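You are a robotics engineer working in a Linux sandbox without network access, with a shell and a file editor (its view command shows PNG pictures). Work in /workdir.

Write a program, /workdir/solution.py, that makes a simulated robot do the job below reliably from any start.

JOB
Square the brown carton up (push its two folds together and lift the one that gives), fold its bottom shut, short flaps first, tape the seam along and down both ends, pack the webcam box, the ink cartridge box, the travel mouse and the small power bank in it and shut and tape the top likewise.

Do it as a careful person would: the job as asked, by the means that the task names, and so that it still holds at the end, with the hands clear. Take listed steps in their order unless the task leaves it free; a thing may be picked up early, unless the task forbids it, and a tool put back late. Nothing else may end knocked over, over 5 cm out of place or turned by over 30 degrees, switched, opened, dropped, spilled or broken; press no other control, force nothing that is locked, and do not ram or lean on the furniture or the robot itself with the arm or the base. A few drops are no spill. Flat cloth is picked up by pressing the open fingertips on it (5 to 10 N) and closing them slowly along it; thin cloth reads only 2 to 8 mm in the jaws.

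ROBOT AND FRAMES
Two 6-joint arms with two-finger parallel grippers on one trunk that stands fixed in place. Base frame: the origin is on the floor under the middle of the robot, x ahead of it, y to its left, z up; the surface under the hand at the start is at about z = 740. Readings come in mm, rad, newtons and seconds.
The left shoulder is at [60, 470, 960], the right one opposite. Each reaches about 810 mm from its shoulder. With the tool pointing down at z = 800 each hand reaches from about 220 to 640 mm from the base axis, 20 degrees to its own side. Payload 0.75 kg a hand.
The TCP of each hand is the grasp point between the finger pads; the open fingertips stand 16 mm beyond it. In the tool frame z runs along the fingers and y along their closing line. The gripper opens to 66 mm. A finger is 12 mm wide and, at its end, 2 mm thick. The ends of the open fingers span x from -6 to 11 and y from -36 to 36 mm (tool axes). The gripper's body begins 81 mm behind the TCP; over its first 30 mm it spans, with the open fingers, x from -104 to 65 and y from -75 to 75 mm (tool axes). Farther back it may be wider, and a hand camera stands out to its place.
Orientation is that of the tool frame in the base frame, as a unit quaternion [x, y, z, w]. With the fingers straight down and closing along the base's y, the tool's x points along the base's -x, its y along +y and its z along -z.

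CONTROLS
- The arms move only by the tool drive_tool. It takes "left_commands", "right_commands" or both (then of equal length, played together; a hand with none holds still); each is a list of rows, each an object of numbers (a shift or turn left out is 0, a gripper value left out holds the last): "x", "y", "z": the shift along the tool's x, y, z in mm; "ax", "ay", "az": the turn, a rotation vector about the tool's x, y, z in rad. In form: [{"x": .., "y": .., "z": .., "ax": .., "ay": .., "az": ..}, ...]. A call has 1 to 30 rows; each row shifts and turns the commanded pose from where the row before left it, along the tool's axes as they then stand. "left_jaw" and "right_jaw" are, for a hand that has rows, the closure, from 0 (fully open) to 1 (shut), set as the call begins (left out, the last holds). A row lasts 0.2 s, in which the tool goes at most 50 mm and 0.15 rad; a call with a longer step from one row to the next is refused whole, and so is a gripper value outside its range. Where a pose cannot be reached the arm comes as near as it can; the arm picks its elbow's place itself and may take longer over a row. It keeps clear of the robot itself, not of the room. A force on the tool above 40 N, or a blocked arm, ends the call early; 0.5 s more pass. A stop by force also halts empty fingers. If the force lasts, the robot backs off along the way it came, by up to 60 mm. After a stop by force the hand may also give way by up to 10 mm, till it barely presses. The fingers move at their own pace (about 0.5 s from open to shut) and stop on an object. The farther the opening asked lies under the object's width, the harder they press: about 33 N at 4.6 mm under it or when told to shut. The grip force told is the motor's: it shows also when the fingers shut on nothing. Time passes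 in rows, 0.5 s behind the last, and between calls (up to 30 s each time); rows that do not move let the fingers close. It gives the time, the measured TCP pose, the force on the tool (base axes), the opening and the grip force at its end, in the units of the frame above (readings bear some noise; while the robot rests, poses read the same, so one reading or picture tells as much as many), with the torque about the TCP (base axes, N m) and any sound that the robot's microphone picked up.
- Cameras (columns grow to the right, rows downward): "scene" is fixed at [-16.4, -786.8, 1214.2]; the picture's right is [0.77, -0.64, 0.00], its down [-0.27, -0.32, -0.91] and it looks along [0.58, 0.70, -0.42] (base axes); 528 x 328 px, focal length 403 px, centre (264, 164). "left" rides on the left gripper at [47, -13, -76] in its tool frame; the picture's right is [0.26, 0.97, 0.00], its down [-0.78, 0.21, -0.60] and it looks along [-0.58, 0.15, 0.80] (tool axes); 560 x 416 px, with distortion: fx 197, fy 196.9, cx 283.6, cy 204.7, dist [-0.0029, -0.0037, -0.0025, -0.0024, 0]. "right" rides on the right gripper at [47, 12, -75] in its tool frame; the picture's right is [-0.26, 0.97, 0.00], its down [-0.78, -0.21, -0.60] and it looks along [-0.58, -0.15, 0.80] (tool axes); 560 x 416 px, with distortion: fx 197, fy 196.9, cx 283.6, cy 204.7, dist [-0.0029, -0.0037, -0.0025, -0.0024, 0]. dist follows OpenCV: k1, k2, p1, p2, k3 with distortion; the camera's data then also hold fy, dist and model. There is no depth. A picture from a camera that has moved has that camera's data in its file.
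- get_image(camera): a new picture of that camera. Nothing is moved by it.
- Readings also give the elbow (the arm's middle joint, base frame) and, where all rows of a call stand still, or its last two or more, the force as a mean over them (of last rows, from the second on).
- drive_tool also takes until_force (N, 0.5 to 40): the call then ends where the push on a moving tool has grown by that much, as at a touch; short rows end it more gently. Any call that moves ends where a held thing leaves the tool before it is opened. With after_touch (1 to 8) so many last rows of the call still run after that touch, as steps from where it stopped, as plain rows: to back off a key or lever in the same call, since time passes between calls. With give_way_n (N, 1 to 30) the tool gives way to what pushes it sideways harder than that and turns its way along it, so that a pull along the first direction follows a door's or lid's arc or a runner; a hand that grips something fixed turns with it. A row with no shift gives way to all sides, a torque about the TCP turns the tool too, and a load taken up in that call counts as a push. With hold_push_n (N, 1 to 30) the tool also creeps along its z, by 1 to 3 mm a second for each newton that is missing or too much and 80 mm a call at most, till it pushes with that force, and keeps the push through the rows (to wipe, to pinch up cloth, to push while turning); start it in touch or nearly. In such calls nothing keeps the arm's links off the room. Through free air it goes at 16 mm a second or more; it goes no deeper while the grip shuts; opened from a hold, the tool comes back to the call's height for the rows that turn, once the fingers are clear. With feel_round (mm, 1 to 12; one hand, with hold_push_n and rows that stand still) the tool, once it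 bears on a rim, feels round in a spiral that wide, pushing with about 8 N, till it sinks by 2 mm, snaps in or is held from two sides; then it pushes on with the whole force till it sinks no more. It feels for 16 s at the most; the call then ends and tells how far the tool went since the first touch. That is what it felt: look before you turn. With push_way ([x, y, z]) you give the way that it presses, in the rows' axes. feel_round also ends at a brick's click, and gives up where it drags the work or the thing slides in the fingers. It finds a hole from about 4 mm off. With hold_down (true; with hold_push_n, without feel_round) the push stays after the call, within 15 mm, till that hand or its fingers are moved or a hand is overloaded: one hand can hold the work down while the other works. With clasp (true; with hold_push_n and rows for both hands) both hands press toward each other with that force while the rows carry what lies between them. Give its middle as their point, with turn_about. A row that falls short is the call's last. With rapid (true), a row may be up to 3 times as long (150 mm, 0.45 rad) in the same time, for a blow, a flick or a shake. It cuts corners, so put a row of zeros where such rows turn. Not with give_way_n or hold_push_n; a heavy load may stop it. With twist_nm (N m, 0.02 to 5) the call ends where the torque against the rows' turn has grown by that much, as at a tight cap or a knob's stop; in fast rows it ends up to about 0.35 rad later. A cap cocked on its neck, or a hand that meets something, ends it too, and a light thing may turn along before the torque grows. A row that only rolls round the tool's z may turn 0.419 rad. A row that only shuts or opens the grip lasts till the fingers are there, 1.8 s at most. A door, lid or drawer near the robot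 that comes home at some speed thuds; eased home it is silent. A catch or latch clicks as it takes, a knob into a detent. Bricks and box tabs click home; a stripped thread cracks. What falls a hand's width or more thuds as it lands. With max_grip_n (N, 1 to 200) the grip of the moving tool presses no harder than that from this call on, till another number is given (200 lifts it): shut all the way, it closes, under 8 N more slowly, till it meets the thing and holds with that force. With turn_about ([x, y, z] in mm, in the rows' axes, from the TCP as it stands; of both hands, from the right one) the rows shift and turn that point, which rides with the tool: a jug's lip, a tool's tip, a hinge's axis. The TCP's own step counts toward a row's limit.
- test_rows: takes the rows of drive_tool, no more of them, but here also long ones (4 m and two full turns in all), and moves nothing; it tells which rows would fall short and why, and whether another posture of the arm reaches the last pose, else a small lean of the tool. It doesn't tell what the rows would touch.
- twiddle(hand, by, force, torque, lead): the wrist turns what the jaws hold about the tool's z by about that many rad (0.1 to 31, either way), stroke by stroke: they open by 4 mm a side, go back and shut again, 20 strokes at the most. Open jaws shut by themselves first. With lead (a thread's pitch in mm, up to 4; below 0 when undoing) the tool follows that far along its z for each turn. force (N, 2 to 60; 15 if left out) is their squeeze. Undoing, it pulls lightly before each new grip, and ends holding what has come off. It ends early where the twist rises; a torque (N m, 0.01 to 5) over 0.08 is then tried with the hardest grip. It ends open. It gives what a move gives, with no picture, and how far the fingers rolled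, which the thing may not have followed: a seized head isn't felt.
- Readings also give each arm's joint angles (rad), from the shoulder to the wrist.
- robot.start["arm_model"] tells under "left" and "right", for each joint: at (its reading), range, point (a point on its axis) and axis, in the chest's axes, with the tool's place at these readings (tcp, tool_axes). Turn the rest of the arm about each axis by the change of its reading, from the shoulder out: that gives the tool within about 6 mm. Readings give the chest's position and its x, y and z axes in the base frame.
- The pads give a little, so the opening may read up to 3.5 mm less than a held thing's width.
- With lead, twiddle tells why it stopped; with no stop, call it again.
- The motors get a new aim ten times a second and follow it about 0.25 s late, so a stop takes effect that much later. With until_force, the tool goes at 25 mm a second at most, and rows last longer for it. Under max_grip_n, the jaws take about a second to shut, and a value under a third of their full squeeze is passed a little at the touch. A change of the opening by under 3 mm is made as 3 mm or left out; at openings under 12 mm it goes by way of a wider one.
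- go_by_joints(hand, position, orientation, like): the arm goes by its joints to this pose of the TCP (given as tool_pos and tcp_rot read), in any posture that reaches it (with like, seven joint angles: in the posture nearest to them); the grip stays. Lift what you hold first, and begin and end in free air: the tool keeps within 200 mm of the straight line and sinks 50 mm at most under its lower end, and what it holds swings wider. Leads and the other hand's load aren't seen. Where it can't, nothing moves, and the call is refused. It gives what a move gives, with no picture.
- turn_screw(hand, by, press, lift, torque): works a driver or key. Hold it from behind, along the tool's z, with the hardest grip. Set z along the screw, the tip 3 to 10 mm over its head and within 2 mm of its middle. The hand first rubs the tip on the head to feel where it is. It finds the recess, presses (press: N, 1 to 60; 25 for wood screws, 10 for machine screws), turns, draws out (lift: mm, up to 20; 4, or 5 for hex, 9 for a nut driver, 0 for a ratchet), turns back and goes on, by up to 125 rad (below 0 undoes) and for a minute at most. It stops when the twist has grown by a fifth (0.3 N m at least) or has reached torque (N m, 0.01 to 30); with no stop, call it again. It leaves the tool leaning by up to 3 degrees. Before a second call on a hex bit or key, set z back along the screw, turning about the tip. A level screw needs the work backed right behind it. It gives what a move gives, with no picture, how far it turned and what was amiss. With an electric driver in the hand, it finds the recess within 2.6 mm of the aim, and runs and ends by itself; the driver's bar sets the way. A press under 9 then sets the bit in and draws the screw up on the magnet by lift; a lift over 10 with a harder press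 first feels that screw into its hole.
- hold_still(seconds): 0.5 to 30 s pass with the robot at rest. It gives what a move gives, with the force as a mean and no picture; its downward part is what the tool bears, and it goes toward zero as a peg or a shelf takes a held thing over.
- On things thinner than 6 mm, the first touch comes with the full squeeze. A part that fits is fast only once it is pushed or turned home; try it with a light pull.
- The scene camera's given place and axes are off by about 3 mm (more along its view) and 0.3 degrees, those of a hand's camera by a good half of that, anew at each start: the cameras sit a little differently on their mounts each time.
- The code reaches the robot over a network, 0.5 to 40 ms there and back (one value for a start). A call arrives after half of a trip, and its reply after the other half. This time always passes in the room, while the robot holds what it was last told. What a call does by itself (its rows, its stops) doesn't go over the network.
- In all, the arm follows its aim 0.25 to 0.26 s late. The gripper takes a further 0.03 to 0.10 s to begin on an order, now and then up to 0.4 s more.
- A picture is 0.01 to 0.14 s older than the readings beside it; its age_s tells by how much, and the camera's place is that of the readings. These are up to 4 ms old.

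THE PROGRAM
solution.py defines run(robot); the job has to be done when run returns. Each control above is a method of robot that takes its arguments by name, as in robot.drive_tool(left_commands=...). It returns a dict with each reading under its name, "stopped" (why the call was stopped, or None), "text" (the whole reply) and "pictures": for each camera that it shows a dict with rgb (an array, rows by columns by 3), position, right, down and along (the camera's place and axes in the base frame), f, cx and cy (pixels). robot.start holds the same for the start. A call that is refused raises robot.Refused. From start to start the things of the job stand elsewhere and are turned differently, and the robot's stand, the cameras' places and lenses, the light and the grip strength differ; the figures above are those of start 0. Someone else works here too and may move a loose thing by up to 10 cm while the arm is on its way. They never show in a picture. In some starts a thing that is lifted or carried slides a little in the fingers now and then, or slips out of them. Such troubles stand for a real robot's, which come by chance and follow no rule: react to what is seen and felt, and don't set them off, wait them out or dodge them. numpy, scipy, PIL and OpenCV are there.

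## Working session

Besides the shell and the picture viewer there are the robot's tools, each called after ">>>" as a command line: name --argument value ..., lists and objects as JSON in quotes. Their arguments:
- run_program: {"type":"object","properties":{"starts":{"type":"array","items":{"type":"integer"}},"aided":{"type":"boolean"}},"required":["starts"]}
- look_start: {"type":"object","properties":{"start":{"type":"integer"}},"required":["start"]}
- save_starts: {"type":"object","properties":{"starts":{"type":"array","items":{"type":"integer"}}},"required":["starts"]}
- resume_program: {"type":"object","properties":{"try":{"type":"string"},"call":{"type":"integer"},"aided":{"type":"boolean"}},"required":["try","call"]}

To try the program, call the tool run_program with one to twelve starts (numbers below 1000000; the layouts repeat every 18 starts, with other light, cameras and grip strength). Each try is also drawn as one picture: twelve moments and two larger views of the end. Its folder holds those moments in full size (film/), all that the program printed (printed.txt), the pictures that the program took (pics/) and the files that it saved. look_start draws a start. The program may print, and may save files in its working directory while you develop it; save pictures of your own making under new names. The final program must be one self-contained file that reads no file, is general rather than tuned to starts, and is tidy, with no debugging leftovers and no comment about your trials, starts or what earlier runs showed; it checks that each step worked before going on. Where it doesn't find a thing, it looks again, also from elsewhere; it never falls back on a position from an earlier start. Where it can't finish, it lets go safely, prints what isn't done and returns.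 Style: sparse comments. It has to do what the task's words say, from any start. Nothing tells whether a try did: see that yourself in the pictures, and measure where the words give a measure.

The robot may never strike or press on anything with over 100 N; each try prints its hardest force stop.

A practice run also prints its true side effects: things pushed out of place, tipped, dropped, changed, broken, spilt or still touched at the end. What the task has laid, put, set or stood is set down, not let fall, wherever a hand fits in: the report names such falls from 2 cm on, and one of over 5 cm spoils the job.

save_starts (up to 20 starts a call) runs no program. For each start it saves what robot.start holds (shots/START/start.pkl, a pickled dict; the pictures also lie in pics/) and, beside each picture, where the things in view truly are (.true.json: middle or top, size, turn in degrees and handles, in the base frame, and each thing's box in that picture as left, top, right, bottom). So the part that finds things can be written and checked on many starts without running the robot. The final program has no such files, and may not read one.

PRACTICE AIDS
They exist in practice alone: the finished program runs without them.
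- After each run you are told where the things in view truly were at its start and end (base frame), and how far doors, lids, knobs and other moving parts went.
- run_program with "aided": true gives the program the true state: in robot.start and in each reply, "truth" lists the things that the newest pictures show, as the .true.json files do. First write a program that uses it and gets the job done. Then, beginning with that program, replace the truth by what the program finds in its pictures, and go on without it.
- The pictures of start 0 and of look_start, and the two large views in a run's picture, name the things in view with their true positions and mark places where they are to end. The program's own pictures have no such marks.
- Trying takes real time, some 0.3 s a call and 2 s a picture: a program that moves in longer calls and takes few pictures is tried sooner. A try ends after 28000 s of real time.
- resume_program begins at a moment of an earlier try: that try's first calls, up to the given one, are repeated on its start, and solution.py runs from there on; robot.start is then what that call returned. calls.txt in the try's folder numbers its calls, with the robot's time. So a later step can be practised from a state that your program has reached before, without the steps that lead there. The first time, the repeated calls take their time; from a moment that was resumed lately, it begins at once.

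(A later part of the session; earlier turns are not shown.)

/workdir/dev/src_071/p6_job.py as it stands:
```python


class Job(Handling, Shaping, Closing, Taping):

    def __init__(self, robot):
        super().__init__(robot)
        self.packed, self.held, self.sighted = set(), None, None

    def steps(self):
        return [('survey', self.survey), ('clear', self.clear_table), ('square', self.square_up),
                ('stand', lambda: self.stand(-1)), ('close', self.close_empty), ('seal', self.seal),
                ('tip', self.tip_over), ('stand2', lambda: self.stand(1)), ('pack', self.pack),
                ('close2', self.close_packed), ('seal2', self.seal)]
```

```bash
cd /workdir; wc -l src/*.py; cat src/p5_steps.py | sed -n 1,330p
```

```text
     4 src/build.py
   169 src/dev.py
     3 src/e.py
     8 src/mk.py
   216 src/p1_geometry.py
   147 src/p2_body.py
   151 src/p3_views.py
   362 src/p4_shapes.py
   915 src/p5_steps.py
    82 src/p6_job.py
    47 src/x1.py
    19 src/x2.py
  2123 total


# ---------------------------------------------------------------- the steps

SURVEY = ((300, 400, 1120, -45, 45, 0), (330, 470, 1100, 0, 14, 0), (300, 190, 1100, -5, 24, 0),
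          (400, 260, 1100, -20, 8, 75), (420, 150, 1050, -40, 20, 0), (420, 200, 1070, -55, 22, -75),
          (480, 380, 1080, -90, 35, 0), (330, 300, 1100, -15, 8, 0), (400, 260, 1020, -35, 48, 0))
CAMERAS = HANDS + ('scene',)
ASIDE = {'left': (vec(330, 400, 1050), tool(-15, 10)), 'right': (vec(400, -400, 1080), tool(20))}


class Workplace:
    """Knows where things are and looks for them."""

    def __init__(self, robot):
        self.body = Body(robot)
        self.left, self.right = self.body.arms.values()
        self.plan = Plan()
        self.carton = self.sighted = self.station = self.bare = self.wooden = self.backdrop = None
        self.gun = self.gun_home = self.held = self.carried = None
        self.items, self.packed, self.doubts = {}, set(), []
        self.leans = cycle((33, 28, 38, 30, 36))

    def survey(self):
        views = self.body.look('scene')
        for x, y, z, azimuth, lean, roll in SURVEY:
            self.body.travel(left=(vec(x, y, z), tool(azimuth, lean, roll)), left_jaw=0, right_jaw=0,
                             right=(vec(x, -y - 50, z), tool(-azimuth, lean, -roll)))
            views += self.body.look(*HANDS)
        views += self.body.look('scene')
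        points = calibrate(self.body, views)
        self.backdrop = points[(points[:, 0] > 540) & (points[:, 2] > TABLE + 60)]
        self.take_stock(views)
        return True

    def take_stock(self, views):
        balance(self.body, views)
        front, left, self.bare = map_table(views, self.plan)
        self.wooden = (self.plan.points[..., 0] > front) & (self.plan.points[..., 1] < left)
        self.station = vec(max(375, front + 100), -30, TABLE)
        self.items = {item.name: find_item(views, item, self.plan, self.wooden) for item in ITEMS}
        self.carton, self.gun = find_flat_carton(views), find_gun(views, self.plan)
        if any(thing is None for thing in [self.carton, self.gun, *self.items.values()]):
            raise Setback('not all things are found')
        for item in self.items.values():
            self.bare |= self.wooden & (np.linalg.norm(self.plan.points - item.pose[0], axis=2) < 80)

    def travel(self, **ways):
        self.body.obstacles = [self.carton.block()]
        self.body.travel(**ways)

    def watch(self, *hands):
        """Takes hands back to where they see the carton, and gives all cameras' views."""
        self.travel(**{hand: self.body.arms[hand].gaze(self.carton.pose[0], 430, 35) for hand in hands},
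                    **{hand + '_jaw': 0 for hand in hands})
        return self.body.look(*CAMERAS)

    def locate(self, views, *guesses, shift=35, turn=14):
        """Takes the guess at the carton's state that the views bear out best."""
        for widening in (1, 3):
            found = [guess.fitted(views, widening * shift, widening * turn) for guess in guesses or [self.carton]]
            carton, quality = max(found, key=lambda result: result[0].evidence(views))
            if quality > 0.27:
                self.carton = carton
                return carton
        raise Setback('the carton is not as expected')

    def see_shear(self, views, shears):
        for _ in range(2):
            self.locate(views, max((self.carton.sheared(shear) for shear in shears), key=lambda guess: support(
                views, guess.shape(), guess.pose, np.outer(range(-30, 31, 6), np.r_[guess.pose[1][:, 0], 0, 0, 0]),
                5)[0].max()), shift=30, turn=8)
            shears = [shear for shear in self.carton.shear + np.arange(-9, 10, 3) if shear > 1]
        return self.carton.shear

    def see_flaps(self, views, indices, angles=range(-10, 131, 7)):
        self.locate(views)
        self.carton = self.carton.with_flaps_seen(views, indices, angles)
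        self.locate(views, shift=6, turn=3)
        return min(self.carton.upper[index] for index in indices)

    def at_station(self, taped):
        """While it is being packed, the carton stands nearer to the left arm."""
        packing = taped and len(self.packed) < len(self.items)
        return Carton.standing(self.station + (10 if packing else -30) * EY, -28, taped)

    def clasp(self, spot, yaw, angle=0, gap=0, force=0, height=0, lift=0):
        """Fingertips on the long walls of the carton, which is tipped to the right by the angle."""
        away = toward(yaw - 90)
        normal, up = cos(angle) * away - sin(angle) * EZ, sin(angle) * away + cos(angle) * EZ
        height = height or self.carton.pose[0][2] - TABLE + 24
        point = spot + (76.5 - 1.5 * min(angle, 60)) * away + height * up + lift * EZ
        left, right = point - (153 + gap) * normal - 8 * up, point + gap * normal
        lean = np.interp(angle, (0, 45, 68, 86), (55, 78, 78, 56))
        skew = np.clip((self.left.stretch(on(left, tool(yaw - 90, 45))) - 562) / 2.2, 0, 40)
        fingers = tool(yaw - 90 + skew, 45)[:, 2]
        return {'left': self.left.bearing(on(left, frame(fingers, np.cross(away, fingers))), force * normal, left),
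                'right': self.right.bearing(on(right, tool(min(90, 120 + yaw), lean), FRONT_OF_TIP), -force * normal, right)}

    def through(self, *stages, **options):
        self.body.go(**{hand: [stage[hand] for stage in stages] for hand in HANDS}, **options)

    def slide(self, spot, yaw):
        """Clasps the standing carton and slides it to a place, where it stays clasped."""
        start = self.carton
        self.travel(**self.clasp(start.spot, start.yaw, gap=50, lift=80), left_jaw=0, right_jaw=1)
        self.through(self.clasp(start.spot, start.yaw, gap=14), rest=1)
        self.body.settle(*HANDS)
        self.through(self.clasp(start.spot, start.yaw, force=6), step=8, rest=1)
        self.through(*(self.clasp(start.spot + share * (spot - start.spot), start.yaw + share * (yaw - start.yaw), force=6)
                       for share in (0.5, 1)), step=12, rest=1)

    def recentre(self, within=20):
        """Brings the standing carton back to where both arms reach it well."""
        goal = self.at_station(bool(self.carton.lower[0]))
        for _ in range(2):
            start = self.carton
            shift, turn = goal.spot - start.spot, goal.yaw - start.yaw
            if norm(shift) < within and abs(turn) < within / 3.5:
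                break
            self.slide(goal.spot + 5 * unit(shift), goal.yaw)
            self.through(self.clasp(goal.spot, goal.yaw, gap=14), self.clasp(goal.spot, goal.yaw, gap=50, lift=80), step=15)
            self.carton = replace(start, pose=goal.pose)
            self.locate(self.watch(*HANDS))
            within *= 1.4

    def see_item(self, name, views, reach):
        item = self.items[name]
        pose, quality = fit(views, item.shape(), item.pose, sliding(20, 15))
        near = (np.linalg.norm(self.plan.points - item.pose[0], axis=2) < reach) & (self.bare | self.wooden)
        seen = replace(item, pose=pose) if quality > 0.5 else find_item(views, item, self.plan, near, 0.42)
        if seen is None and item.colour == 'white':
            seen = find_outline(views, item, self.plan, near)
        self.items[name] = seen or item
        return seen

    def search_item(self, name):
        """Looks for an item from above, then from other sides and farther afield."""
        spot, views = self.items[name].pose[0], []
        for distance, lean, swing, reach in ((280, 12, 0, 140), (330, 15, -45, 180), (420, 25, 0, 450)):
            self.travel(left=self.left.gaze(spot, distance, lean, self.left.radial(spot) + swing), left_jaw=0)
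            views += self.body.look('left')
            if self.see_item(name, views, reach):
                return self.items[name]
        raise Setback(f'the {name} is not found')


class Handling(Workplace):
    """Moves the things that are to be packed."""

    PACKING_PITCH = 25

    def blocks_but(self, name):
        return [item.block() for item in self.items.values() if item.name != name]

    def raised(self, pose):
        return moved(pose, 115 * EZ - 25 * toward(self.left.radial(pose[0])))

    def grip_merit(self, item, pose, carton=None):
        points = placed(HAND_POINTS, pose)
        return min(self.left.ease(pose), self.left.ease(self.raised(pose)), 4 * room(points, self.blocks_but(item.name)),
                   2 * (room(points, [(carton or self.carton).block()]) - 5), 40)

    def best_grip(self, item, pitches=(10, 0, 25, 38), carton=None):
        grips = [item.grip(pitch, turn) for pitch in pitches for turn in (0, 180)]
        return max(((self.grip_merit(item, grip, carton), grip) for grip in grips), key=lambda option: option[0])

    def is_parked(self, item, margin=0):
        """Out of the way of the work on the carton, and where it can be taken for packing."""
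        outline = placed(corners(*((-size / 2, size / 2) for size in item.size)), item.pose)
        limit = np.interp(np.abs(outline[:, 0] - self.station[0]), (100, 150, 190), (235, 170, 90))
        standing = self.at_station(True)
        standing = replace(standing, pose=moved(standing.pose, 20 * EY))
        return ((outline[:, 1] > limit + margin).all()
                and self.best_grip(item, [self.PACKING_PITCH], standing)[0] > 3 + margin)

    def parking_for(self, item):
        """Free places for the item, the handiest first."""
        bare = cv2.distanceTransform(self.bare.astype(np.uint8), cv2.DIST_L2, 5) * self.plan.CELL
        spots = self.plan.points[::4, ::4][bare[::4, ::4] > item.size[1] / 2 + 4]
        spots = spots[(spots[:, 1] > 120) & (np.linalg.norm(spots - self.left.shoulder, axis=1) < 700)]
        on_white = spots[:, 1] > self.plan.y[self.wooden.any(axis=0)][-1]
        costs = np.linalg.norm(spots - vec(430, 270, TABLE), axis=1) + 250 * on_white * (item.colour == 'white')
        for spot in spots[np.argsort(costs)]:
            for yaw in (-90, -65, -40, -115, 0):
                parked = replace(item, pose=(spot, rot(EZ, yaw)))
                ends = placed(corners((-1, -0.5, 0, 0.5, 1), (-1, 0, 1), (0,)) * item.size / 2, parked.pose)
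                cells = np.round((ends[:, :2] - (self.plan.x[0], self.plan.y[0])) / self.plan.CELL).astype(int)
                if ((cells < bare.shape).all() and bare[cells[:, 0], cells[:, 1]].min() > 6
                        and room(ends + 10 * EZ, self.blocks_but(item.name)) > 42 and self.is_parked(parked, 13)):
                    yield parked

    def draw_nearer(self, item):
        """Slides an item toward the left arm under a fingertip."""
        way = toward(self.left.radial(item.pose[0]) + 180)
        top = item.pose[0] + item.size[2] * EZ - 0.25 * item.size[1] * way * (not item.rounded)
        hand = 'left' if self.left.ease(self.left.touching(top)) > -12 else 'right'
        arm, length = self.body.arms[hand], np.clip(norm((top - self.left.shoulder)[:2]) - 560, 40, 110)
        if hand == 'right':
            self.travel(left=ASIDE['left'])
        self.travel(**{hand: arm.touching(top + 50 * EZ), hand + '_jaw': 1})
        self.body.go(rest=1, **{hand: arm.touching(top + 15 * EZ)})
        self.body.settle(hand)
        self.body.go(step=10, rest=1, **{hand: [arm.touching(top - 11 * EZ + share * length * way) for share in (0, 0.5, 1)]})
        self.body.lift(70, hand)
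        self.items[item.name] = replace(item, pose=moved(item.pose, 0.8 * length * way))
        if hand == 'right':
            self.watch('right')

    def pick(self, name, pitches=(10, 0, 25, 38)):
        """Takes an item up. While it is carried, its name and its pose in the hand are known."""
        body = self.body
        for _ in range(7):
            item = self.search_item(name)
            merit, grip = self.best_grip(item, pitches)
            if self.left.ease(grip) < 0:
                self.draw_nearer(item)
                continue
            self.travel(left=self.raised(grip))
            above = moved(grip, (item.bite + 24) * EZ)
            body.go(left=above, step=20, rest=1)
            body.settle('left', within=1.5)
            if self.still_there(item, body.look('left')):
                body.go(left=grip, step=14, rest=1)
                body.grip('left', 0, 20)
                if abs(body.opening('left') - item.size[1]) < 7:
                    position, rotation = joined(inverse(body.pose('left')), item.pose)
                    self.carried = name, (position * (1, 0, 1), rotation)
                    body.load['left'] = placed(item.shape()[0].points, self.carried[1])
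                    body.go(left=[above, self.raised(grip)], step=22)
                    return
                body.grip('left', 66)
            body.go(left=[above, self.raised(grip)], step=22)
        raise Setback(f'the {name} could not be gripped')

    def still_there(self, item, views):
        pose, quality = fit(views, item.shape(), item.pose, sliding(12, 8))
        return quality > 0.58 and abs((pose[0] - item.pose[0]) @ item.pose[1][:, 1]) < 7

    def check_held(self):
        name, held = self.carried
        if self.body.opening('left') < self.items[name].size[1] - 12:
            self.release(66)
            raise Setback(f'the {name} has slipped out')

    def release(self, width):
        self.body.grip('left', width, 20)
        self.body.load['left'], self.carried = np.zeros((0, 3)), None

    def put_down(self):
        body, (name, held) = self.body, self.carried
        for parked in self.parking_for(self.items[name]):
            poses = [joined((parked.pose[0], parked.pose[1] @ rot(EZ, turn)), inverse(held)) for turn in (0, 180)]
            pose = max(poses, key=lambda pose: self.grip_merit(parked, pose))
            if self.grip_merit(parked, pose) > 0:
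                break
        else:
            parked, pose = self.items[name], joined(self.items[name].pose, inverse(held))
        self.check_held()
        self.travel(left=self.raised(pose))
        self.items[name] = parked
        self.check_held()
        body.go(left=[moved(pose, 60 * EZ), moved(pose, 25 * EZ)], step=20, rest=1)
        body.settle('left')
        body.go(left=moved(pose, -4 * EZ), step=10, rest=1)
        self.release(66)
        body.go(left=[moved(pose, 55 * EZ), self.raised(pose)], step=22)

    def park(self, name):
        self.pick(name)
        self.put_down()

    def clear_table(self):
        self.watch('right')
        for _ in range(2 * len(self.items)):
            astray = [item for item in self.items.values() if not self.is_parked(item)]
            if not astray:
                return True
            item = max(astray, key=lambda item: self.best_grip(item)[0] + item.pose[0][1] / 50)
            self.park(item.name)
            self.search_item(item.name)
        raise Setback('the things are still in the way')

    def stow(self, name, x, tilt, floor):
        """Sets an item down in the carton, across it, with the hand tilted away from the nearer end."""
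        body = self.body
        self.locate(self.watch('left'))
        self.recentre(28)
        carton = self.carton
        if self.best_grip(self.search_item(name), [self.PACKING_PITCH])[0] < 0:
            self.park(name)
        self.pick(name, [self.PACKING_PITCH])
        held, (along, across, _) = self.carried[1], carton.pose[1].T

        def pose(x, y, z, tilt):
            return carton.rim(x, y, z), rot(across, -tilt) @ tool(carton.yaw - 90, self.PACKING_PITCH)

        self.travel(left=pose(0, 150, 190, 10))
        body.go(left=[pose(0, -10, 175, 10), pose(0, -15, 135, 10)], step=25, rest=1)
        self.check_held()
        down = pose(x, -30, floor - 98 - (tool(0, self.PACKING_PITCH) @ held[0])[2] + 20 * sin(tilt), tilt)
        above = moved(down, (carton.rim(0, 0, 40)[2] - down[0][2]) * (EZ - 0.5 * sin(tilt) * along))
        body.go(left=above, step=15, rest=1)
        body.settle('left')
        body.go(left=down, step=10, rest=1)
        self.check_held()
        self.release(min(66, self.items[name].size[1] + 8))
        body.go(left=[above, pose(0, -15, 150, 10)], step=20)

    def is_packed(self, name):
        """Looks into the carton for the item's colour."""
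        self.travel(left=self.left.gaze(self.carton.rim(0, 0, -10), 330, 14), left_jaw=0)
        view, = self.body.look('left')
        inside = self.carton.rim(0, 0, -45) + corners(range(-100, 101, 4), range(-68, 69, 4), (0,)) @ self.carton.pose[1].T
        return 16 * view.read(coloured(view.shades(), self.items[name].colour), inside[None]).sum() > 250

    def pack(self):
        ink, webcam, mouse, bank = self.items
        for name, x, tilt, base in ((ink, -16, 0, None), (webcam, 48, 14, None), (mouse, 48, 14, webcam),
                                    (bank, -12, 0, ink)):
            if name not in self.packed:
                self.stow(name, x, tilt, self.items[base].size[2] if base else 0)
                if not self.is_packed(name):
                    raise Setback(f'the {name} is not seen in the carton')
                self.packed.add(name)
        return True


class Shaping(Workplace):
    """Opens the carton up and turns it about."""
```

```bash
cd /workdir; sed -n 330,625p src/p5_steps.py
```

```text
    """Opens the carton up and turns it about."""

    OVERBEND = 128

    def drag(self, goal):
        """Slides the flat carton along under the fingertips."""
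        for attempt in range(6):
            start, turn = self.carton.spot, wrap(-90 - self.carton.yaw)
            if norm(goal - start) < 20 + 4 * attempt and abs(turn) < 4 + 1.5 * attempt:
                return
            turn += np.clip(turn, -4, 4)
            spots, shift = {'left': -85, 'right': 115}, goal - start
            if self.left.ease(self.left.touching(start - 85 * toward(self.carton.yaw))) < 0:
                spots, shift, turn = {'right': 0}, shift * max(0.4, 1 - 60 / norm(shift)), 0

            def poses(share, height):
                along = toward(self.carton.yaw + share ** 2 * turn)
                return {hand: self.body.arms[hand].touching(start + share * shift + x * along + height * EZ)
                        for hand, x in spots.items()}

            if 'left' not in spots:
                self.travel(left=ASIDE['left'])
            self.travel(**poses(0, 70), **{hand + '_jaw': 1 for hand in spots})
            self.body.go(step=15, rest=1, **poses(0, -4))
            self.body.go(step=15, rest=1, **{hand: [poses(share, -4)[hand] for share in (0.3, 0.55, 0.8, 1)]
                                             for hand in spots})
            self.body.go(**poses(1, 70))
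            self.carton = Carton.lying(start + shift, self.carton.yaw + turn, 2)
            self.locate(self.watch(*HANDS), shift=45, turn=16)
        raise Setback('the flat carton does not slide to its place')

    def stop_finger(self, lean, depth=8):
        along = toward(self.carton.yaw)
        return on(self.carton.spot - 122 * along - depth * EZ, tool(self.carton.yaw, lean, -90))

    def pop(self, lean):
        """Pushes the folds together, harder each time, and lifts the right one till it gives."""
        body, flat = self.body, self.carton

        def finger(overlap, height):
            return on(flat.spot + (268 - overlap) * toward(flat.yaw) + height * EZ, tool(flat.yaw + 190, lean),
                      BACK_OF_TIP)

        self.travel(left=moved(self.stop_finger(30), 75 * EZ), right=finger(-12, 65), left_jaw=1, right_jaw=1)
        body.settle(*HANDS)
        body.go(left=self.stop_finger(30), right=finger(-12, -4), step=15, rest=1)
        for overlap in (26, 34, 42, 52):
            body.go(right=[finger(overlap - 8, 0), finger(overlap - 3, 18), finger(overlap, 33)], step=8, rest=3)
            views = body.look(*CAMERAS)
            self.carton = max((flat.sheared(shear) for shear in range(2, 40, 3)), key=lambda c: c.evidence(views, 3))
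            if self.carton.shear > 7:
                return True
            body.go(right=[finger(-5, 30), finger(-10, -4)], step=15)
        body.lift(70, *HANDS)
        self.carton = flat
        return False

    def raise_walls(self):
        """Leads the fold up its arc, then bends the walls past square so that they spring back to it."""
        body, yaw = self.body, self.carton.yaw
        along = toward(yaw)

        def finger(angle, push, down=0):
            wall = cos(angle) * along + sin(angle) * EZ
            point = self.carton.spot + 110 * along + 3 * EZ + (150 - down) * wall
            return on(point - push * unit(220 * along + 150 * wall), tool(yaw + 190, 33), FRONT_OF_TIP)

        def presser(angle, height):
            point = self.carton.spot + (30 + 150 * cos(angle)) * along + (6 + 150 * sin(angle) + height) * EZ
            return on(point, tool(yaw, 25, -90))

        for angle, push, lean in ((20, 28, 30), (35, 26, 33), (50, 24, 38), (65, 22, 44), (78, 20, 48), (90, 18, 50)):
            if angle > self.carton.shear:
                body.go(left=self.stop_finger(lean, 6), right=finger(angle, push), step=8, rest=1)
        body.go(right=finger(92, 12, 10), step=8, rest=1)
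        aside = self.carton.spot - 180 * along
        body.go(left=[on(aside + 40 * EZ, tool(yaw, 45, -90)), on(aside - 20 * along + 200 * EZ, tool(yaw, 30, -90))])
        if self.see_shear(body.look(*CAMERAS), range(2, 100, 7)) < 60:
            raise Setback('the walls have not risen')
        body.go(left=[presser(92, 30), presser(94, -26)], step=14, rest=1)
        body.go(right=finger(87, -60, -40), step=15)
        top, angle, short = body.pose('left')[0][2], 94, 20
        while short > 2 and angle < 140:
            angle += min(12, 0.7 * short + 1)
            body.go(left=presser(angle, -24 + 0.35 * (angle - 105)), step=10, rest=2)
            short = self.OVERBEND - 90 - np.degrees(np.arccos(min(1, 1 - (top - body.pose('left')[0][2]) / 150)))
        body.wait(1.5)
        body.go(left=[presser(angle, -14) for angle in (120, 105, 90)], step=7, rest=1)
        body.go(left=presser(90, 70))

    def square_up(self):
        views = self.watch(*HANDS)
        if self.carton.shear < 5 and self.carton.fitted(views, 30, 8)[1] < 0.33:
            self.carton = find_flat_carton(views) or self.carton
        if self.see_shear(views, range(2, 115, 7)) > 70:
            return True
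        if self.carton.shear < 12:
            self.carton = self.carton.sheared(2)
            self.drag(vec(max(380, self.station[0] - 10), -20, TABLE))
        if self.carton.shear >= 12 or self.pop(next(self.leans)):
            self.raise_walls()

    def reorient(self, move, goal):
        """Makes the move unless the carton is seen upright or lying as the goal is."""
        self.locate(self.watch(*HANDS), self.carton, *self.doubts, shift=45, turn=16)
        self.doubts = []
        if self.carton.upright == goal.upright:
            return True
        self.doubts = [goal]
        move(goal)
        self.carton, self.doubts = goal, [self.carton]

    def stand_up(self, taped):
        return self.reorient(self.lift_by_flap, self.at_station(taped))

    def lay_down(self):
        return self.reorient(self.tip_over, Carton.lying(self.station + vec(15, -113, 0), 0, lower=(90,) * 4))

    def lift_by_flap(self, standing):
        """Pinches the topmost flap at one end of the lying carton and sets the carton on its other end."""
        body, lying = self.body, self.carton
        along, outward = lying.pose[1][:, 0], (1 if standing.lower[0] else -1) * lying.pose[1][:, 2]
        hinge = lying.pose[0] + 77 * sin(lying.shear) * EZ + 75 * cos(lying.shear) * along + 50.5 * outward
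        foot = standing.pose[0][2] - TABLE

        def pinch(bend, lean, back=0):
            flap = cos(bend) * outward + sin(bend) * EZ
            fingers = sin(lean) * along - cos(lean) * flap
            return hinge + 50 * flap - back * fingers, frame(fingers, np.cross(along, fingers))

        def carried(share, lift=25, back=0):
            turn = rot(EZ, share ** 1.3 * wrap(standing.yaw - 4 - lying.yaw)) @ rot(np.cross(outward, EZ), 90 * share)
            centre = lying.pose[0] + share * (standing.pose[0] - foot / 7 * EX - lying.pose[0]) - 30 * sin(180 * share) * EX
            centre[2] = TABLE + 77 * cos(90 * share) + foot * sin(90 * share) + lift
            position, rotation = pinch(20 - 18 * share, 22 + 10 * share, back)
            return centre + turn @ (position - lying.pose[0]), turn @ rotation

        self.travel(left=pinch(20, 22, 70), left_jaw=0)
        body.settle('left')
        body.go(left=pinch(20, 22), step=18, rest=1)
        body.grip('left', 0)
        body.go(left=[carried(share) for share in (0.15, 0.3, 0.45, 0.6, 0.8, 1)], step=22, rest=2)
        body.settle('left', within=6)
        body.go(left=carried(1, -2), step=8, rest=1)
        body.grip('left', 40)
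        body.go(left=carried(1, 0, 90), step=20)

    def tip_over(self, lying):
        """Squeezes the standing carton between the hands and lays it on its long wall."""
        body, goal = self.body, lying.spot + 113 * EY

        def poses(angle, **details):
            return self.clasp(goal, 0, angle, **details)

        self.slide(goal, 0)
        for angle in (15, 30, 45, 60):
            self.through(poses(angle - 7, force=6), poses(angle, force=6), step=12, rest=1)
        self.through(poses(66, force=2), dict(poses(72), left=poses(70, gap=40)['left']), step=15)
        body.go(right=[poses(angle, height=height)['right'] for angle, height in ((80, 160), (86, 195))], step=15)
        body.go(right=moved(poses(86, height=215)['right'], 120 * EZ))


class Closing(Workplace):
    """Folds the flaps at the upper end."""

    STIFFNESS = 0.1, 0.24

    def finger(self, hand, flap, along, angle, out, off=3):
        """Shut fingers on the outer face of a flap."""
        carton, side = self.carton, self.body.arms[hand].side
        if flap > 1:
            rotation = tool(carton.yaw + (-65 if side > 0 else 85), 36, -90 * side)
        else:
            tilt = rot(carton.pose[1][:, 1], -side * np.interp(angle, (80, 165), ((24, 10)[flap], 2)))
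            pitch = np.interp(angle - out / 8, (-15, 60), ((12, 36)[flap], 15 if flap and along < 0 else 12))
            rotation = tilt @ tool(carton.yaw - 90 * side, pitch)
        return on(carton.on_flap(flap, angle, out, along, off), rotation)

    def pushing(self, hand, flap, along, angle, out, force):
        pose = self.finger(hand, flap, along, angle, out)
        return self.body.arms[hand].bearing(pose, force * self.carton.flap_way(flap, angle + 90), placed(vec(*TIP), pose))

    def above(self, hand, flap, along):
        return self.finger(hand, flap, along, min(self.carton.upper[flap], 40) / 2, 118, 36)

    def miss(self, hand, flap, along, angle, out):
        """The way from the fingertip to its place on the flap."""
        return self.carton.on_flap(flap, angle, out, along, 3) - placed(vec(*TIP), self.body.pose(hand))

    def bend(self, **jobs):
        """Folds flaps, each job being a flap, a place along it and an angle. Flaps folded less than flat end pressed.

        The fingers keep in step and at first slide toward the hinges, so that they press the carton down
        rather than push it away."""
        body, rest = self.body, self.carton.upper
        body.go(rest=1, **{hand: [self.above(hand, flap, along), self.finger(hand, flap, along, rest[flap], 65, 16)]
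                           for hand, (flap, along, _) in jobs.items()})
        body.settle(*jobs)
        trim = dict.fromkeys(jobs, np.zeros(3))
        for turn in (3, 12, 22, 33, 46, 60, 75, 90, 110, 130, 145, 165):
            aims = {hand: (flap, along, min(rest[flap] + turn, last), np.interp(turn, (3, 60), (63, 52)) - 4 * (flap < 2))
                    for hand, (flap, along, last) in jobs.items()}
            for _ in range(3):
                body.go(step=12, rest=1, **{
                    hand: moved(self.pushing(hand, *aim, 1 + self.STIFFNESS[aim[0] > 1] * min(aim[2] - rest[aim[0]], 45)),
                                trim[hand]) for hand, aim in aims.items()})
                misses = {hand: self.miss(hand, *aim) for hand, aim in aims.items()}
                trim = {hand: capped(trim[hand] + 0.7 * misses[hand], 28) for hand in jobs}
                if max(map(norm, misses.values())) < 7:
                    break
            if max(map(norm, misses.values())) > 19:
                raise Setback('a flap is caught')
            if all(aims[hand][2] == jobs[hand][2] for hand in jobs):
                break
        pressing = {hand: moved(self.pushing(hand, flap, along, last + 13, 50, 18), trim[hand] * (1, 1, 0))
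                    for hand, (flap, along, last) in jobs.items() if last <= 90}
        if pressing:
            body.go(step=12, rest=1, **pressing)

    def fold_short_flaps(self, hold_far):
        """Bends them in well past flat, since they spring back. The far one may be held down instead."""
        jobs = {'left': (0, -14, 153), 'right': (1, -21, 90) if hold_far else (1, 14, 153)}
        self.travel(left_jaw=1, right_jaw=1, **{hand: self.above(hand, *jobs[hand][:2]) for hand in HANDS})
        self.bend(**jobs)
        self.body.wait(4)
        self.body.go(step=20, **{hand: [self.finger(hand, *jobs[hand][:2], *stage) for stage in ((130, 47), (80, 47), (15, 115))]
                                 for hand in HANDS[:2 - hold_far]})
        self.carton = replace(self.carton, upper=(90, 90) + self.carton.upper[2:])

    def fold_long_flaps(self, **places):
        self.bend(**{hand: (2 + HANDS.index(hand), x, 78) for hand, x in places.items()})
        for hand in places:
            self.carton = self.carton.folded(2 + HANDS.index(hand), 88)

    def let_rise(self, hand, x):
        flap = 2 + HANDS.index(hand)
        self.body.go(**{hand: [self.finger(hand, flap, x, 45, 55, 10), self.finger(hand, flap, x, 10, 95, 0)]})
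        self.carton = self.carton.folded(flap, 47)

    def straddling(self, angle, off):
        return on(self.carton.on_flap(2, angle, 42, -50, off), tool(self.carton.yaw - 10, 35), (9, 33, 16))

    def straddle(self, x):
        """While the right hand keeps its flap down, the left one comes to hold both."""
        body = self.body
        self.let_rise('left', x)
        body.go(left=self.straddling(30, 75), left_jaw=0, rest=1)
        self.carton = replace(self.carton, shear=90)
        self.see_flaps(body.look(*CAMERAS), [2, 3], range(0, 95, 7))
        if self.carton.upper[3] < 62 or self.carton.upper[2] < 20:
            raise Setback('the long flaps have not folded')
        body.settle('left')
        body.go(left=[self.straddling(35, 25), self.straddling(65, 0), self.straddling(90, -22)], step=15, rest=1)
        body.go(right=self.finger('right', 3, 50, 90, 40, 80))
        self.carton = replace(self.carton, upper=(90, 90, 88, 88))
        height = (body.pose('left')[0] - self.straddling(90, 0)[0])[2]
        if self.see_flaps(self.watch('right'), [3], range(20, 95, 7)) < 62 or height > 16:
            raise Setback('the long flaps are not held down')

    def close_empty(self):
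        for _ in range(2 * (max(self.carton.upper[2:]) < 25)):
            self.fold_short_flaps(False)
            self.see_upper_end()
            if min(self.carton.upper[:2]) > 84:
                break
        if min(self.carton.upper[:2]) < 70 and max(self.carton.upper[2:]) < 25:
            raise Setback('the short flaps do not stay down')
        self.recentre()
        self.travel(left=self.above('left', 2, 0), right=self.above('right', 3, 0), left_jaw=1, right_jaw=1)
        lead = self.carton.upper[2] - self.carton.upper[3]
        for hands in [HANDS] if abs(lead) < 25 else zip(HANDS if lead > 0 else HANDS[::-1]):
            self.fold_long_flaps(**dict.fromkeys(hands, 0))
        self.let_rise('right', 0)
        self.fold_long_flaps(right=55)
        self.straddle(0)

    def close_packed(self):
        """The far short flap has no room to be bent in, so it is held down till a long flap lies on it."""
        if self.carton.upper[2] < 25:
            self.fold_short_flaps(True)
        else:
            self.travel(left=self.above('left', 2, -20), right=self.above('right', 3, 55), left_jaw=1, right_jaw=1)
        self.fold_long_flaps(left=-20)
        self.body.lift(105, 'right')
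        self.body.go(right=self.above('right', 3, 55), rest=1)
        if self.see_flaps(self.body.look(*CAMERAS), [2], range(0, 95, 7)) < 62:
            raise Setback('a long flap is caught on the short ones')
        self.fold_long_flaps(right=55)
        self.straddle(-20)

    def see_upper_end(self):
        views = self.watch(*HANDS)
        if not self.carton.lower[0]:
            self.see_shear(views, range(78, 109, 6))
        self.see_flaps(views, [2, 3])
        if max(self.carton.upper[2:]) < 40:
```

```bash
cd /workdir; sed -n 625,915p src/p5_steps.py; cat src/p6_job.py
```

```text
        if max(self.carton.upper[2:]) < 40:
            self.see_flaps(views, [0, 1])

    def close(self):
        """Ends with the left hand holding the long flaps down."""
        self.recentre(20 if self.carton.lower[0] or min(self.carton.upper[:2]) > 75 else 65)
        if self.carton.shut:
            self.travel(left=self.straddling(90, 70), left_jaw=0)
            self.body.settle('left')
            self.body.go(left=self.straddling(90, -22), step=15, rest=1)
        elif self.carton.lower[0]:
            self.close_packed()
        else:
            self.close_empty()


class Taping(Workplace):
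    """Works the tape gun, which hangs from the right hand."""

    GRASP, PINCH = vec(46, 0, 1), vec(34, 0, -1)
    CANT = 2
    WALL, RIDE = 124, 12

    def in_hand(self, pivot):
        """The gun's pose in the hand once it has swung down about the pinch."""
        rotation = rot(EY, -pivot) @ np.diag(vec(1, -1, -1))
        return -rotation @ self.PINCH, rotation

    def grip_on_gun(self):
        point, yaw = placed(self.GRASP, self.gun), heading(self.gun[1][:, 0])
        poses = [(point, tool(yaw + 180 + skew)) for skew in (0, 3, -3, 6, -6, 9, -9, 12, -12, 15, -15)]
        return min(poses, key=lambda pose: max(171, abs(self.right.solve(self.body.command_for('right', pose))[5])))

    def see_gun(self):
        self.travel(right=self.right.gaze(placed(vec(90, 0, 0), self.gun), 330, 8), right_jaw=0)
        gun = find_gun(self.body.look(*CAMERAS), self.plan)
        if gun is None:
            raise Setback('the tape gun is not found')
        self.gun = gun

    def take_gun(self):
        body = self.body
        self.see_gun()
        for _ in range(3):
            self.travel(right=moved(self.grip_on_gun(), 100 * EZ))
            body.go(right=moved(self.grip_on_gun(), 55 * EZ), rest=1)
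            body.settle('right')
            gun, quality = fit(body.look('right', 'scene'), GUN, self.gun, np.diag(vec(12, 12, 6, 0, 0, 5))[[0, 1, 2, 5]])
            if quality > 0.3:
                self.gun = gun
                break
            body.lift(100, 'right')
            self.see_gun()
        grip = self.grip_on_gun()
        body.go(right=moved(grip, 35 * EZ), step=12, rest=1)
        body.settle('right', within=1.5)
        body.go(right=grip, step=10, rest=1)
        body.settle('right')
        body.grip('right', 0)
        if body.opening('right') < 10:
            raise Setback('the tape gun is not in the hand')
        self.held, self.gun_home = self.in_hand(40), self.gun_home or self.gun
        body.load['right'] = placed(GUN_POINTS, self.held)
        body.go(right=moved(grip, 250 * EZ), step=20, rest=2)
        self.travel(right=ASIDE['right'])

    def see_gun_in_hand(self, views):
        """The gun's pose in the hand, where it turns about the pinch and may slide a little."""
        hand, pinch = self.body.pose('right'), inverse(self.held)[0]
        shape = [Lump(lump.points - pinch) for lump in GUN]
        gun = max((joined(hand, (np.zeros(3), self.in_hand(pivot)[1])) for pivot in range(16, 61, 4)),
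                  key=lambda pose: support(views, shape, pose, grain=6)[0][0])
        screens = [Lump(placed(lump.points, joined(inverse(gun), self.carton.pose))) for lump in self.carton.shape()]
        freedom = (np.kron(np.eye(2), gun[1].T) * vec(4, 0, 3, 0, 5, 0)[:, None])[::2]
        gun, quality = fit(views, shape, gun, freedom, screens)
        if quality < 0.22 or self.body.opening('right') < 10:
            raise Setback('the tape gun is not seen in the hand')
        return joined(inverse(hand), (placed(-pinch, gun), gun[1]))

    @staticmethod
    def pivot_of(held):
        return heading(placed(ROLLER, held)[[0, 2]])

    def follow(self, view):
        """Follows the carton's small shifts in the scene camera, as the hands' cameras are too near."""
        seen, quality = (self.sighted or self.carton).fitted([view], 16, 8)
        if quality > 0.35:
            if self.sighted:
                self.carton = replace(self.carton, pose=joined(seen.pose, joined(inverse(self.sighted.pose), self.carton.pose)))
            self.sighted = seen

    def sight(self):
        views = self.body.look('left', 'scene')
        self.follow(views[-1])
        self.held = self.see_gun_in_hand(views)

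    def cant_at(self, x):
        return np.interp(x, (110, 124), (self.CANT, 0))

    def roller_at(self, x, z, lean, push=(0, 0)):
        """The hand's pose with the roller over the seam, the handle leaning ahead, and pushing so."""
        along, across, _ = self.carton.pose[1].T
        point, force = self.carton.rim(x, 0, z), push[0] * along + push[1] * EZ
        gun = on(point, rot(across, -lean) @ np.c_[-EZ, along, -across] @ rot(EY, self.cant_at(x)), ROLLER)
        pose = self.right.bearing(joined(gun, inverse(self.held)), force, point)
        return moved(pose, -0.4 * (push[0] <= 0) * ((placed(ROLLER, joined(pose, self.held)) - point) @ across) * across)

    def roller(self):
        """Where the roller is, measured from the middle of the upper rim."""
        point = placed(ROLLER, joined(self.body.pose('right'), self.held))
        return placed(point, inverse(self.carton.pose)) - 50.5 * EZ

    def steer(self, cant, gain=0.6):
        """Brings the roller back toward the seam and its axle back to level."""
        hand, across = self.body.pose('right'), self.carton.pose[1][:, 1]
        gun = joined(hand, self.held)
        righting = gain * (cant - np.degrees(np.arcsin(gun[1][:, 0] @ across))) * np.cross(gun[1][:, 0], across)
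        lever = placed(ROLLER, gun) - hand[0]
        shift, turn = self.body.bias['right']
        self.body.bias['right'] = (shift + lever - rot(righting) @ lever - gain * np.clip(self.roller()[1], -8, 8) * across,
                                   turn + righting)

    def roll(self, *stages, step=12):
        """Leads the roller on, and tells whether tape has run out."""
        body = self.body
        body.heard = ''
        body.go(right=[self.roller_at(*stage) for stage in stages], step=step, rest=1)
        self.steer(self.cant_at(stages[-1][0]))
        return 'rip' in body.heard

    def hover(self, *stages):
        """Brings the roller to a place off the carton, truly in line with the seam."""
        self.body.go(right=[self.roller_at(*stage) for stage in stages], step=22, rest=1)
        self.body.settle('right')

    def lean_for(self, x, heights, leans):
        """The first of the leans that the arm reaches there, clear of the robot's deck and of what stands behind."""
        backdrop = KDTree(np.r_[self.backdrop, [vec(9999, 0, 0)] * 6])

        def margin(pose):
            points = placed(np.r_[HAND_POINTS, placed(GUN_POINTS, self.held)], pose)
            return min(self.right.ease(pose) + 5, pose[0][2] - 903, backdrop.query(points, 6)[0][:, -1].min() - 32)

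        return max(leans, key=lambda lean: min(0, *(margin(self.roller_at(x, z, lean)) for z in heights)))

    def tries(self):
        """Counts the tries at getting the tape to take; the later ones are made a little to either side."""
        for again, shift in enumerate((0, 0, 7, -14)):
            self.carton = replace(self.carton, pose=moved(self.carton.pose, shift * self.carton.pose[1][:, 1]))
            yield again
        raise Setback('the tape does not take')

    def tape_far_end(self):
        """A push across the handle pries the fingers, so it starts light and grows as the roller climbs to the top."""
        self.travel(right=self.roller_at(120, 60, 4))
        self.sight()
        lean = self.lean_for(143, (10, -40), range(-30, 7, 4))
        self.hover((140, 32, lean / 2))
        for again in self.tries():
            force = 5 + 1.5 * again
            self.hover((143, self.roller()[2] + 6, lean), (144, 10, lean))
            self.sight()
            self.hover((142, -27, lean))
            if self.roll((self.WALL, -27, lean, (-force, 0))) and any(
                    [self.roll((self.WALL, z, lean, (-force - more, 0))) for z, more in ((0, 2), (20 - lean / 4, 3))]):
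                return self.hover((118, 32, lean / 2), (98, 30, 0))

    def over_carton(self, x, y, z, turn=50):
        return on(self.carton.rim(x, y, z), tool(self.carton.yaw - turn, 38, -90))

    def roll_seam(self, start, goal):
        """Rolls along the top. The roller is set down afresh where it has strayed or no tape has run."""
        for again in self.tries():
            self.sight()
            x, y, z = self.roller()
            if again or z > 21 or abs(y) > 5:
                if z < 21:
                    self.hover((x, 30, 0))
                    self.sight()
                self.hover((start, 29, 0))
                self.roll((start - 5, self.RIDE, 0, (0, -15)))
            if self.roll((goal, self.RIDE, 0, (0, -15))):
                return

    def tape_top(self):
        """Once the tape holds the flaps, the left hand makes way."""
        self.roll_seam(97, 25)
        above = moved(self.body.pose('left'), 45 * EZ)
        self.body.go(left=[above, moved(above, 130 * self.carton.pose[1][:, 1]), self.over_carton(-50, 160, 100, 65)])
        self.roll_seam(40, -39)
        self.roll_seam(-24, -100)
        self.roll((max(-126, -100 - (self.roller()[0] + 105)), self.RIDE, 0, (0, -15)))

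    def tape_near_end(self):
        """The left hand holds the carton on the seam, where the push cannot turn it."""
        body, lean = self.body, self.lean_for(-self.WALL, (-50,), range(80, 55, -4))
        force, depth = np.interp(lean, (60, 80), (5, 10)), np.interp(lean, (60, 80), (-34, -56))

        def press(*heights, more=0):
            self.hover((-141, heights[0], lean))
            laid = [self.roll((-self.WALL, z, lean, (force + more, 0))) for z in heights]
            self.hover((-143, heights[-1], lean))
            return any(laid)

        self.hover((-104, 32, 0), (-130, 30, 30), (-143, 8, lean))
        self.sight()
        body.go(left=[self.over_carton(0, 60, 50), self.over_carton(0, 3, 20)], left_jaw=1, rest=1)
        body.settle('left')
        body.go(left=self.left.bearing(self.over_carton(0, 3, 0), -15 * EZ, self.carton.rim(0, 3)), step=8, rest=1)
        self.follow(*body.look('scene'))
        for again in self.tries():
            laid = press(-14, (depth - 14) / 2, more=1.5 * again)
            self.sight()
            if laid:
                break
        press(-28, depth, more=1)
        body.go(right=[self.roller_at(*stage) for stage in ((-155, -32, 55), (-175, 0, 25), (-160, 80, 0))], step=22)
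        body.go(left=[self.over_carton(0, 10, 50), self.over_carton(30, 150, 120)])
        body.go(right=self.roller_at(-20, 95, 0))

    def lowering(self, skew, lean):
        """The hand's way in laying the gun down, roller first, so that it swings back to level."""
        yaw, pitch = heading(self.gun_home[1][:, 0]) + skew, self.pivot_of(self.held) - lean
        roller = placed(vec(100, 0, -3), self.gun_home) + 140 * toward(yaw)
        stages = [(pitch, 80), (pitch, 35)] + [(angle, 0) for angle in np.linspace(pitch, 0, 5)] + [(0, 100)]
        return [(roller + (208 * sin(angle) + height) * EZ - 208 * cos(angle) * toward(yaw), tool(yaw, lean, 180))
                for angle, height in stages]

    def return_gun(self):
        body = self.body

        def merit(way):
            twist = np.ptp([self.right.solve(pose)[5] for pose in way])
            return min(-10, 90 - twist, *map(self.right.ease, way))

        way = max((self.lowering(skew, lean) for skew in sorted(range(-20, 21, 4), key=abs) for lean in (12, 0, 24)),
                  key=merit)
        self.travel(right=ASIDE['right'])
        self.travel(right=way[0])
        body.go(right=way[1], rest=1)
        body.settle('right')
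        body.go(right=way[2:-1], step=15, rest=1)
        body.grip('right', 66)
        body.load['right'] = np.zeros((0, 3))
        self.held, self.gun = None, self.gun_home
        body.go(right=way[-1])

    def seal(self):
        """Up the far end, along the seam and down the near end, in one strip."""
        _, right, scene = self.watch('right')
        self.carton, self.sighted = replace(self.carton, upper=(90,) * 4), None
        self.locate([right, scene], shift=14, turn=7)
        self.follow(scene)
        self.take_gun()
        self.tape_far_end()
        self.tape_top()
        self.tape_near_end()
        self.return_gun()

    def tape_length(self, views, start, way, normal):
        """How far tape, which is redder than card, runs unbroken from a point of the seam."""
        carton, steps = self.carton, np.arange(8, 216, 4)
        points = carton.rim(*start) + (steps[:, None, None] * way + np.outer((-12, 0, 12, -52, -38, 38, 52), EY)) @ carton.pose[1].T
        covered = np.zeros(len(steps), bool)
        for view in views:
            if unit(view.position - points[0, 1]) @ carton.pose[1] @ normal > 0.15:
                tone = view.read(view.shades(), points) @ vec(1, -1, 0)
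                covered |= ((np.median(tone[:, :3], axis=1) - np.median(tone[:, 3:], axis=1) > 0.08)
                            & (view.read(view.clear, points).min(axis=1) > 0.99))
        return 4 + 4 * int(np.argmin(np.r_[covered, False]))

    def tape_cover(self, views):
        self.locate(views, shift=20, turn=7)
        return [self.tape_length(views, *face) for face in (((113, 0, 0), -EZ, EX), ((108, 0, 3), -EX, EZ),
                                                            ((-113, 0, 0), -EZ, -EX))]

    def is_taped(self):
        carton = self.carton
        self.travel(left=self.left.gaze(carton.rim(-90, 0, -10), 380, 35),
                    right=self.right.gaze(carton.rim(111, 0, -20), 270, 45, carton.yaw + 125))
        far, top, near = self.tape_cover(self.body.look(*CAMERAS))
        self.watch('right')
        return top >= 204 and min(far, near) >= 32

    def tidy_gun(self):
        self.see_gun()
        shift = placed(vec(100, 0, 0), self.gun) - placed(vec(100, 0, 0), self.gun_home)
        if norm(shift) < 35 and norm(turn_between(self.gun[1], self.gun_home[1])) < 25:
            return True
        self.take_gun()
        self.return_gun()


class Job(Handling, Shaping, Closing, Taping):
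    """Each step looks first and acts only if its work is not done; it returns True once it sees that it is."""

    TRIES = 7

    def steps(self):
        return [('finding the things', self.survey),
                ('clearing room for the carton', self.clear_table),
                ('squaring the carton up', self.square_up),
                ('standing it bottom up', lambda: self.stand_up(False)),
                ('shutting and taping its bottom', self.shut),
                ('laying it on its side', self.lay_down),
                ('standing it on its bottom', lambda: self.stand_up(True)),
                ('packing it', self.pack),
                ('shutting and taping its top', self.shut),
                ('putting the tape gun back', self.tidy_gun)]

    def shut(self):
        if self.carton.shut and self.is_taped():
            return True
        self.see_upper_end()
        self.close()
        self.seal()

    def withdraw(self, hand):
        pose = self.body.pose(hand)
        back, height = -30 * pose[1][:, 2], 1020 - pose[0][2]
        if hand == 'right' and self.held:
            x, y, z = self.roller()
            back = 30 * np.sign(x) * self.carton.pose[1][:, 0] * (z < 5 and abs(y) < 110)
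            height = 90 - z
        if height > 10:
            inward = 0.3 * height * toward(self.body.arms[hand].radial(pose[0]) + 180)
            self.body.go(step=20, rest=1, **{hand: [moved(pose, back), moved(pose, back + 0.7 * height * EZ),
                                                    moved(pose, back + height * EZ + inward)]})
        self.body.travel(**{hand: ASIDE[hand]})

    def back_off(self):
        """Gets the hands clear, and lays down what they hold."""
        body = self.body
        if self.held and body.opening('right') < 10:
            self.held, body.load['right'] = None, np.zeros((0, 3))
        if not self.carried and 1.5 < body.opening('left') < 10:
            body.grip('left', 40)
        if not self.held and body.opening('right') > 1.5:
            body.grip('right', 66)
        for hand in 2 * (HANDS[::-1] if self.held else HANDS):
            with suppress(Setback):
                self.withdraw(hand)
        if self.carried:
            self.put_down()
        if self.held:
            self.return_gun()

    def recover(self, trouble):
        print('Setback:', trouble)
        for _ in range(3):
            with suppress(Exception):
                return self.back_off()

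    def complete(self, step):
        for _ in range(self.TRIES):
            try:
                if step():
                    return True
            except Exception as trouble:
                self.recover(trouble)
        return False

    def run(self):
        steps = self.steps()
        while steps and self.complete(steps[0][1]):
            del steps[0]
        if steps:
            self.recover('no further try is left')
        print('Not done: ' + ', '.join(name for name, _ in steps) if steps else 'The job is done.')


def run(robot):
    Job(robot).run()
```

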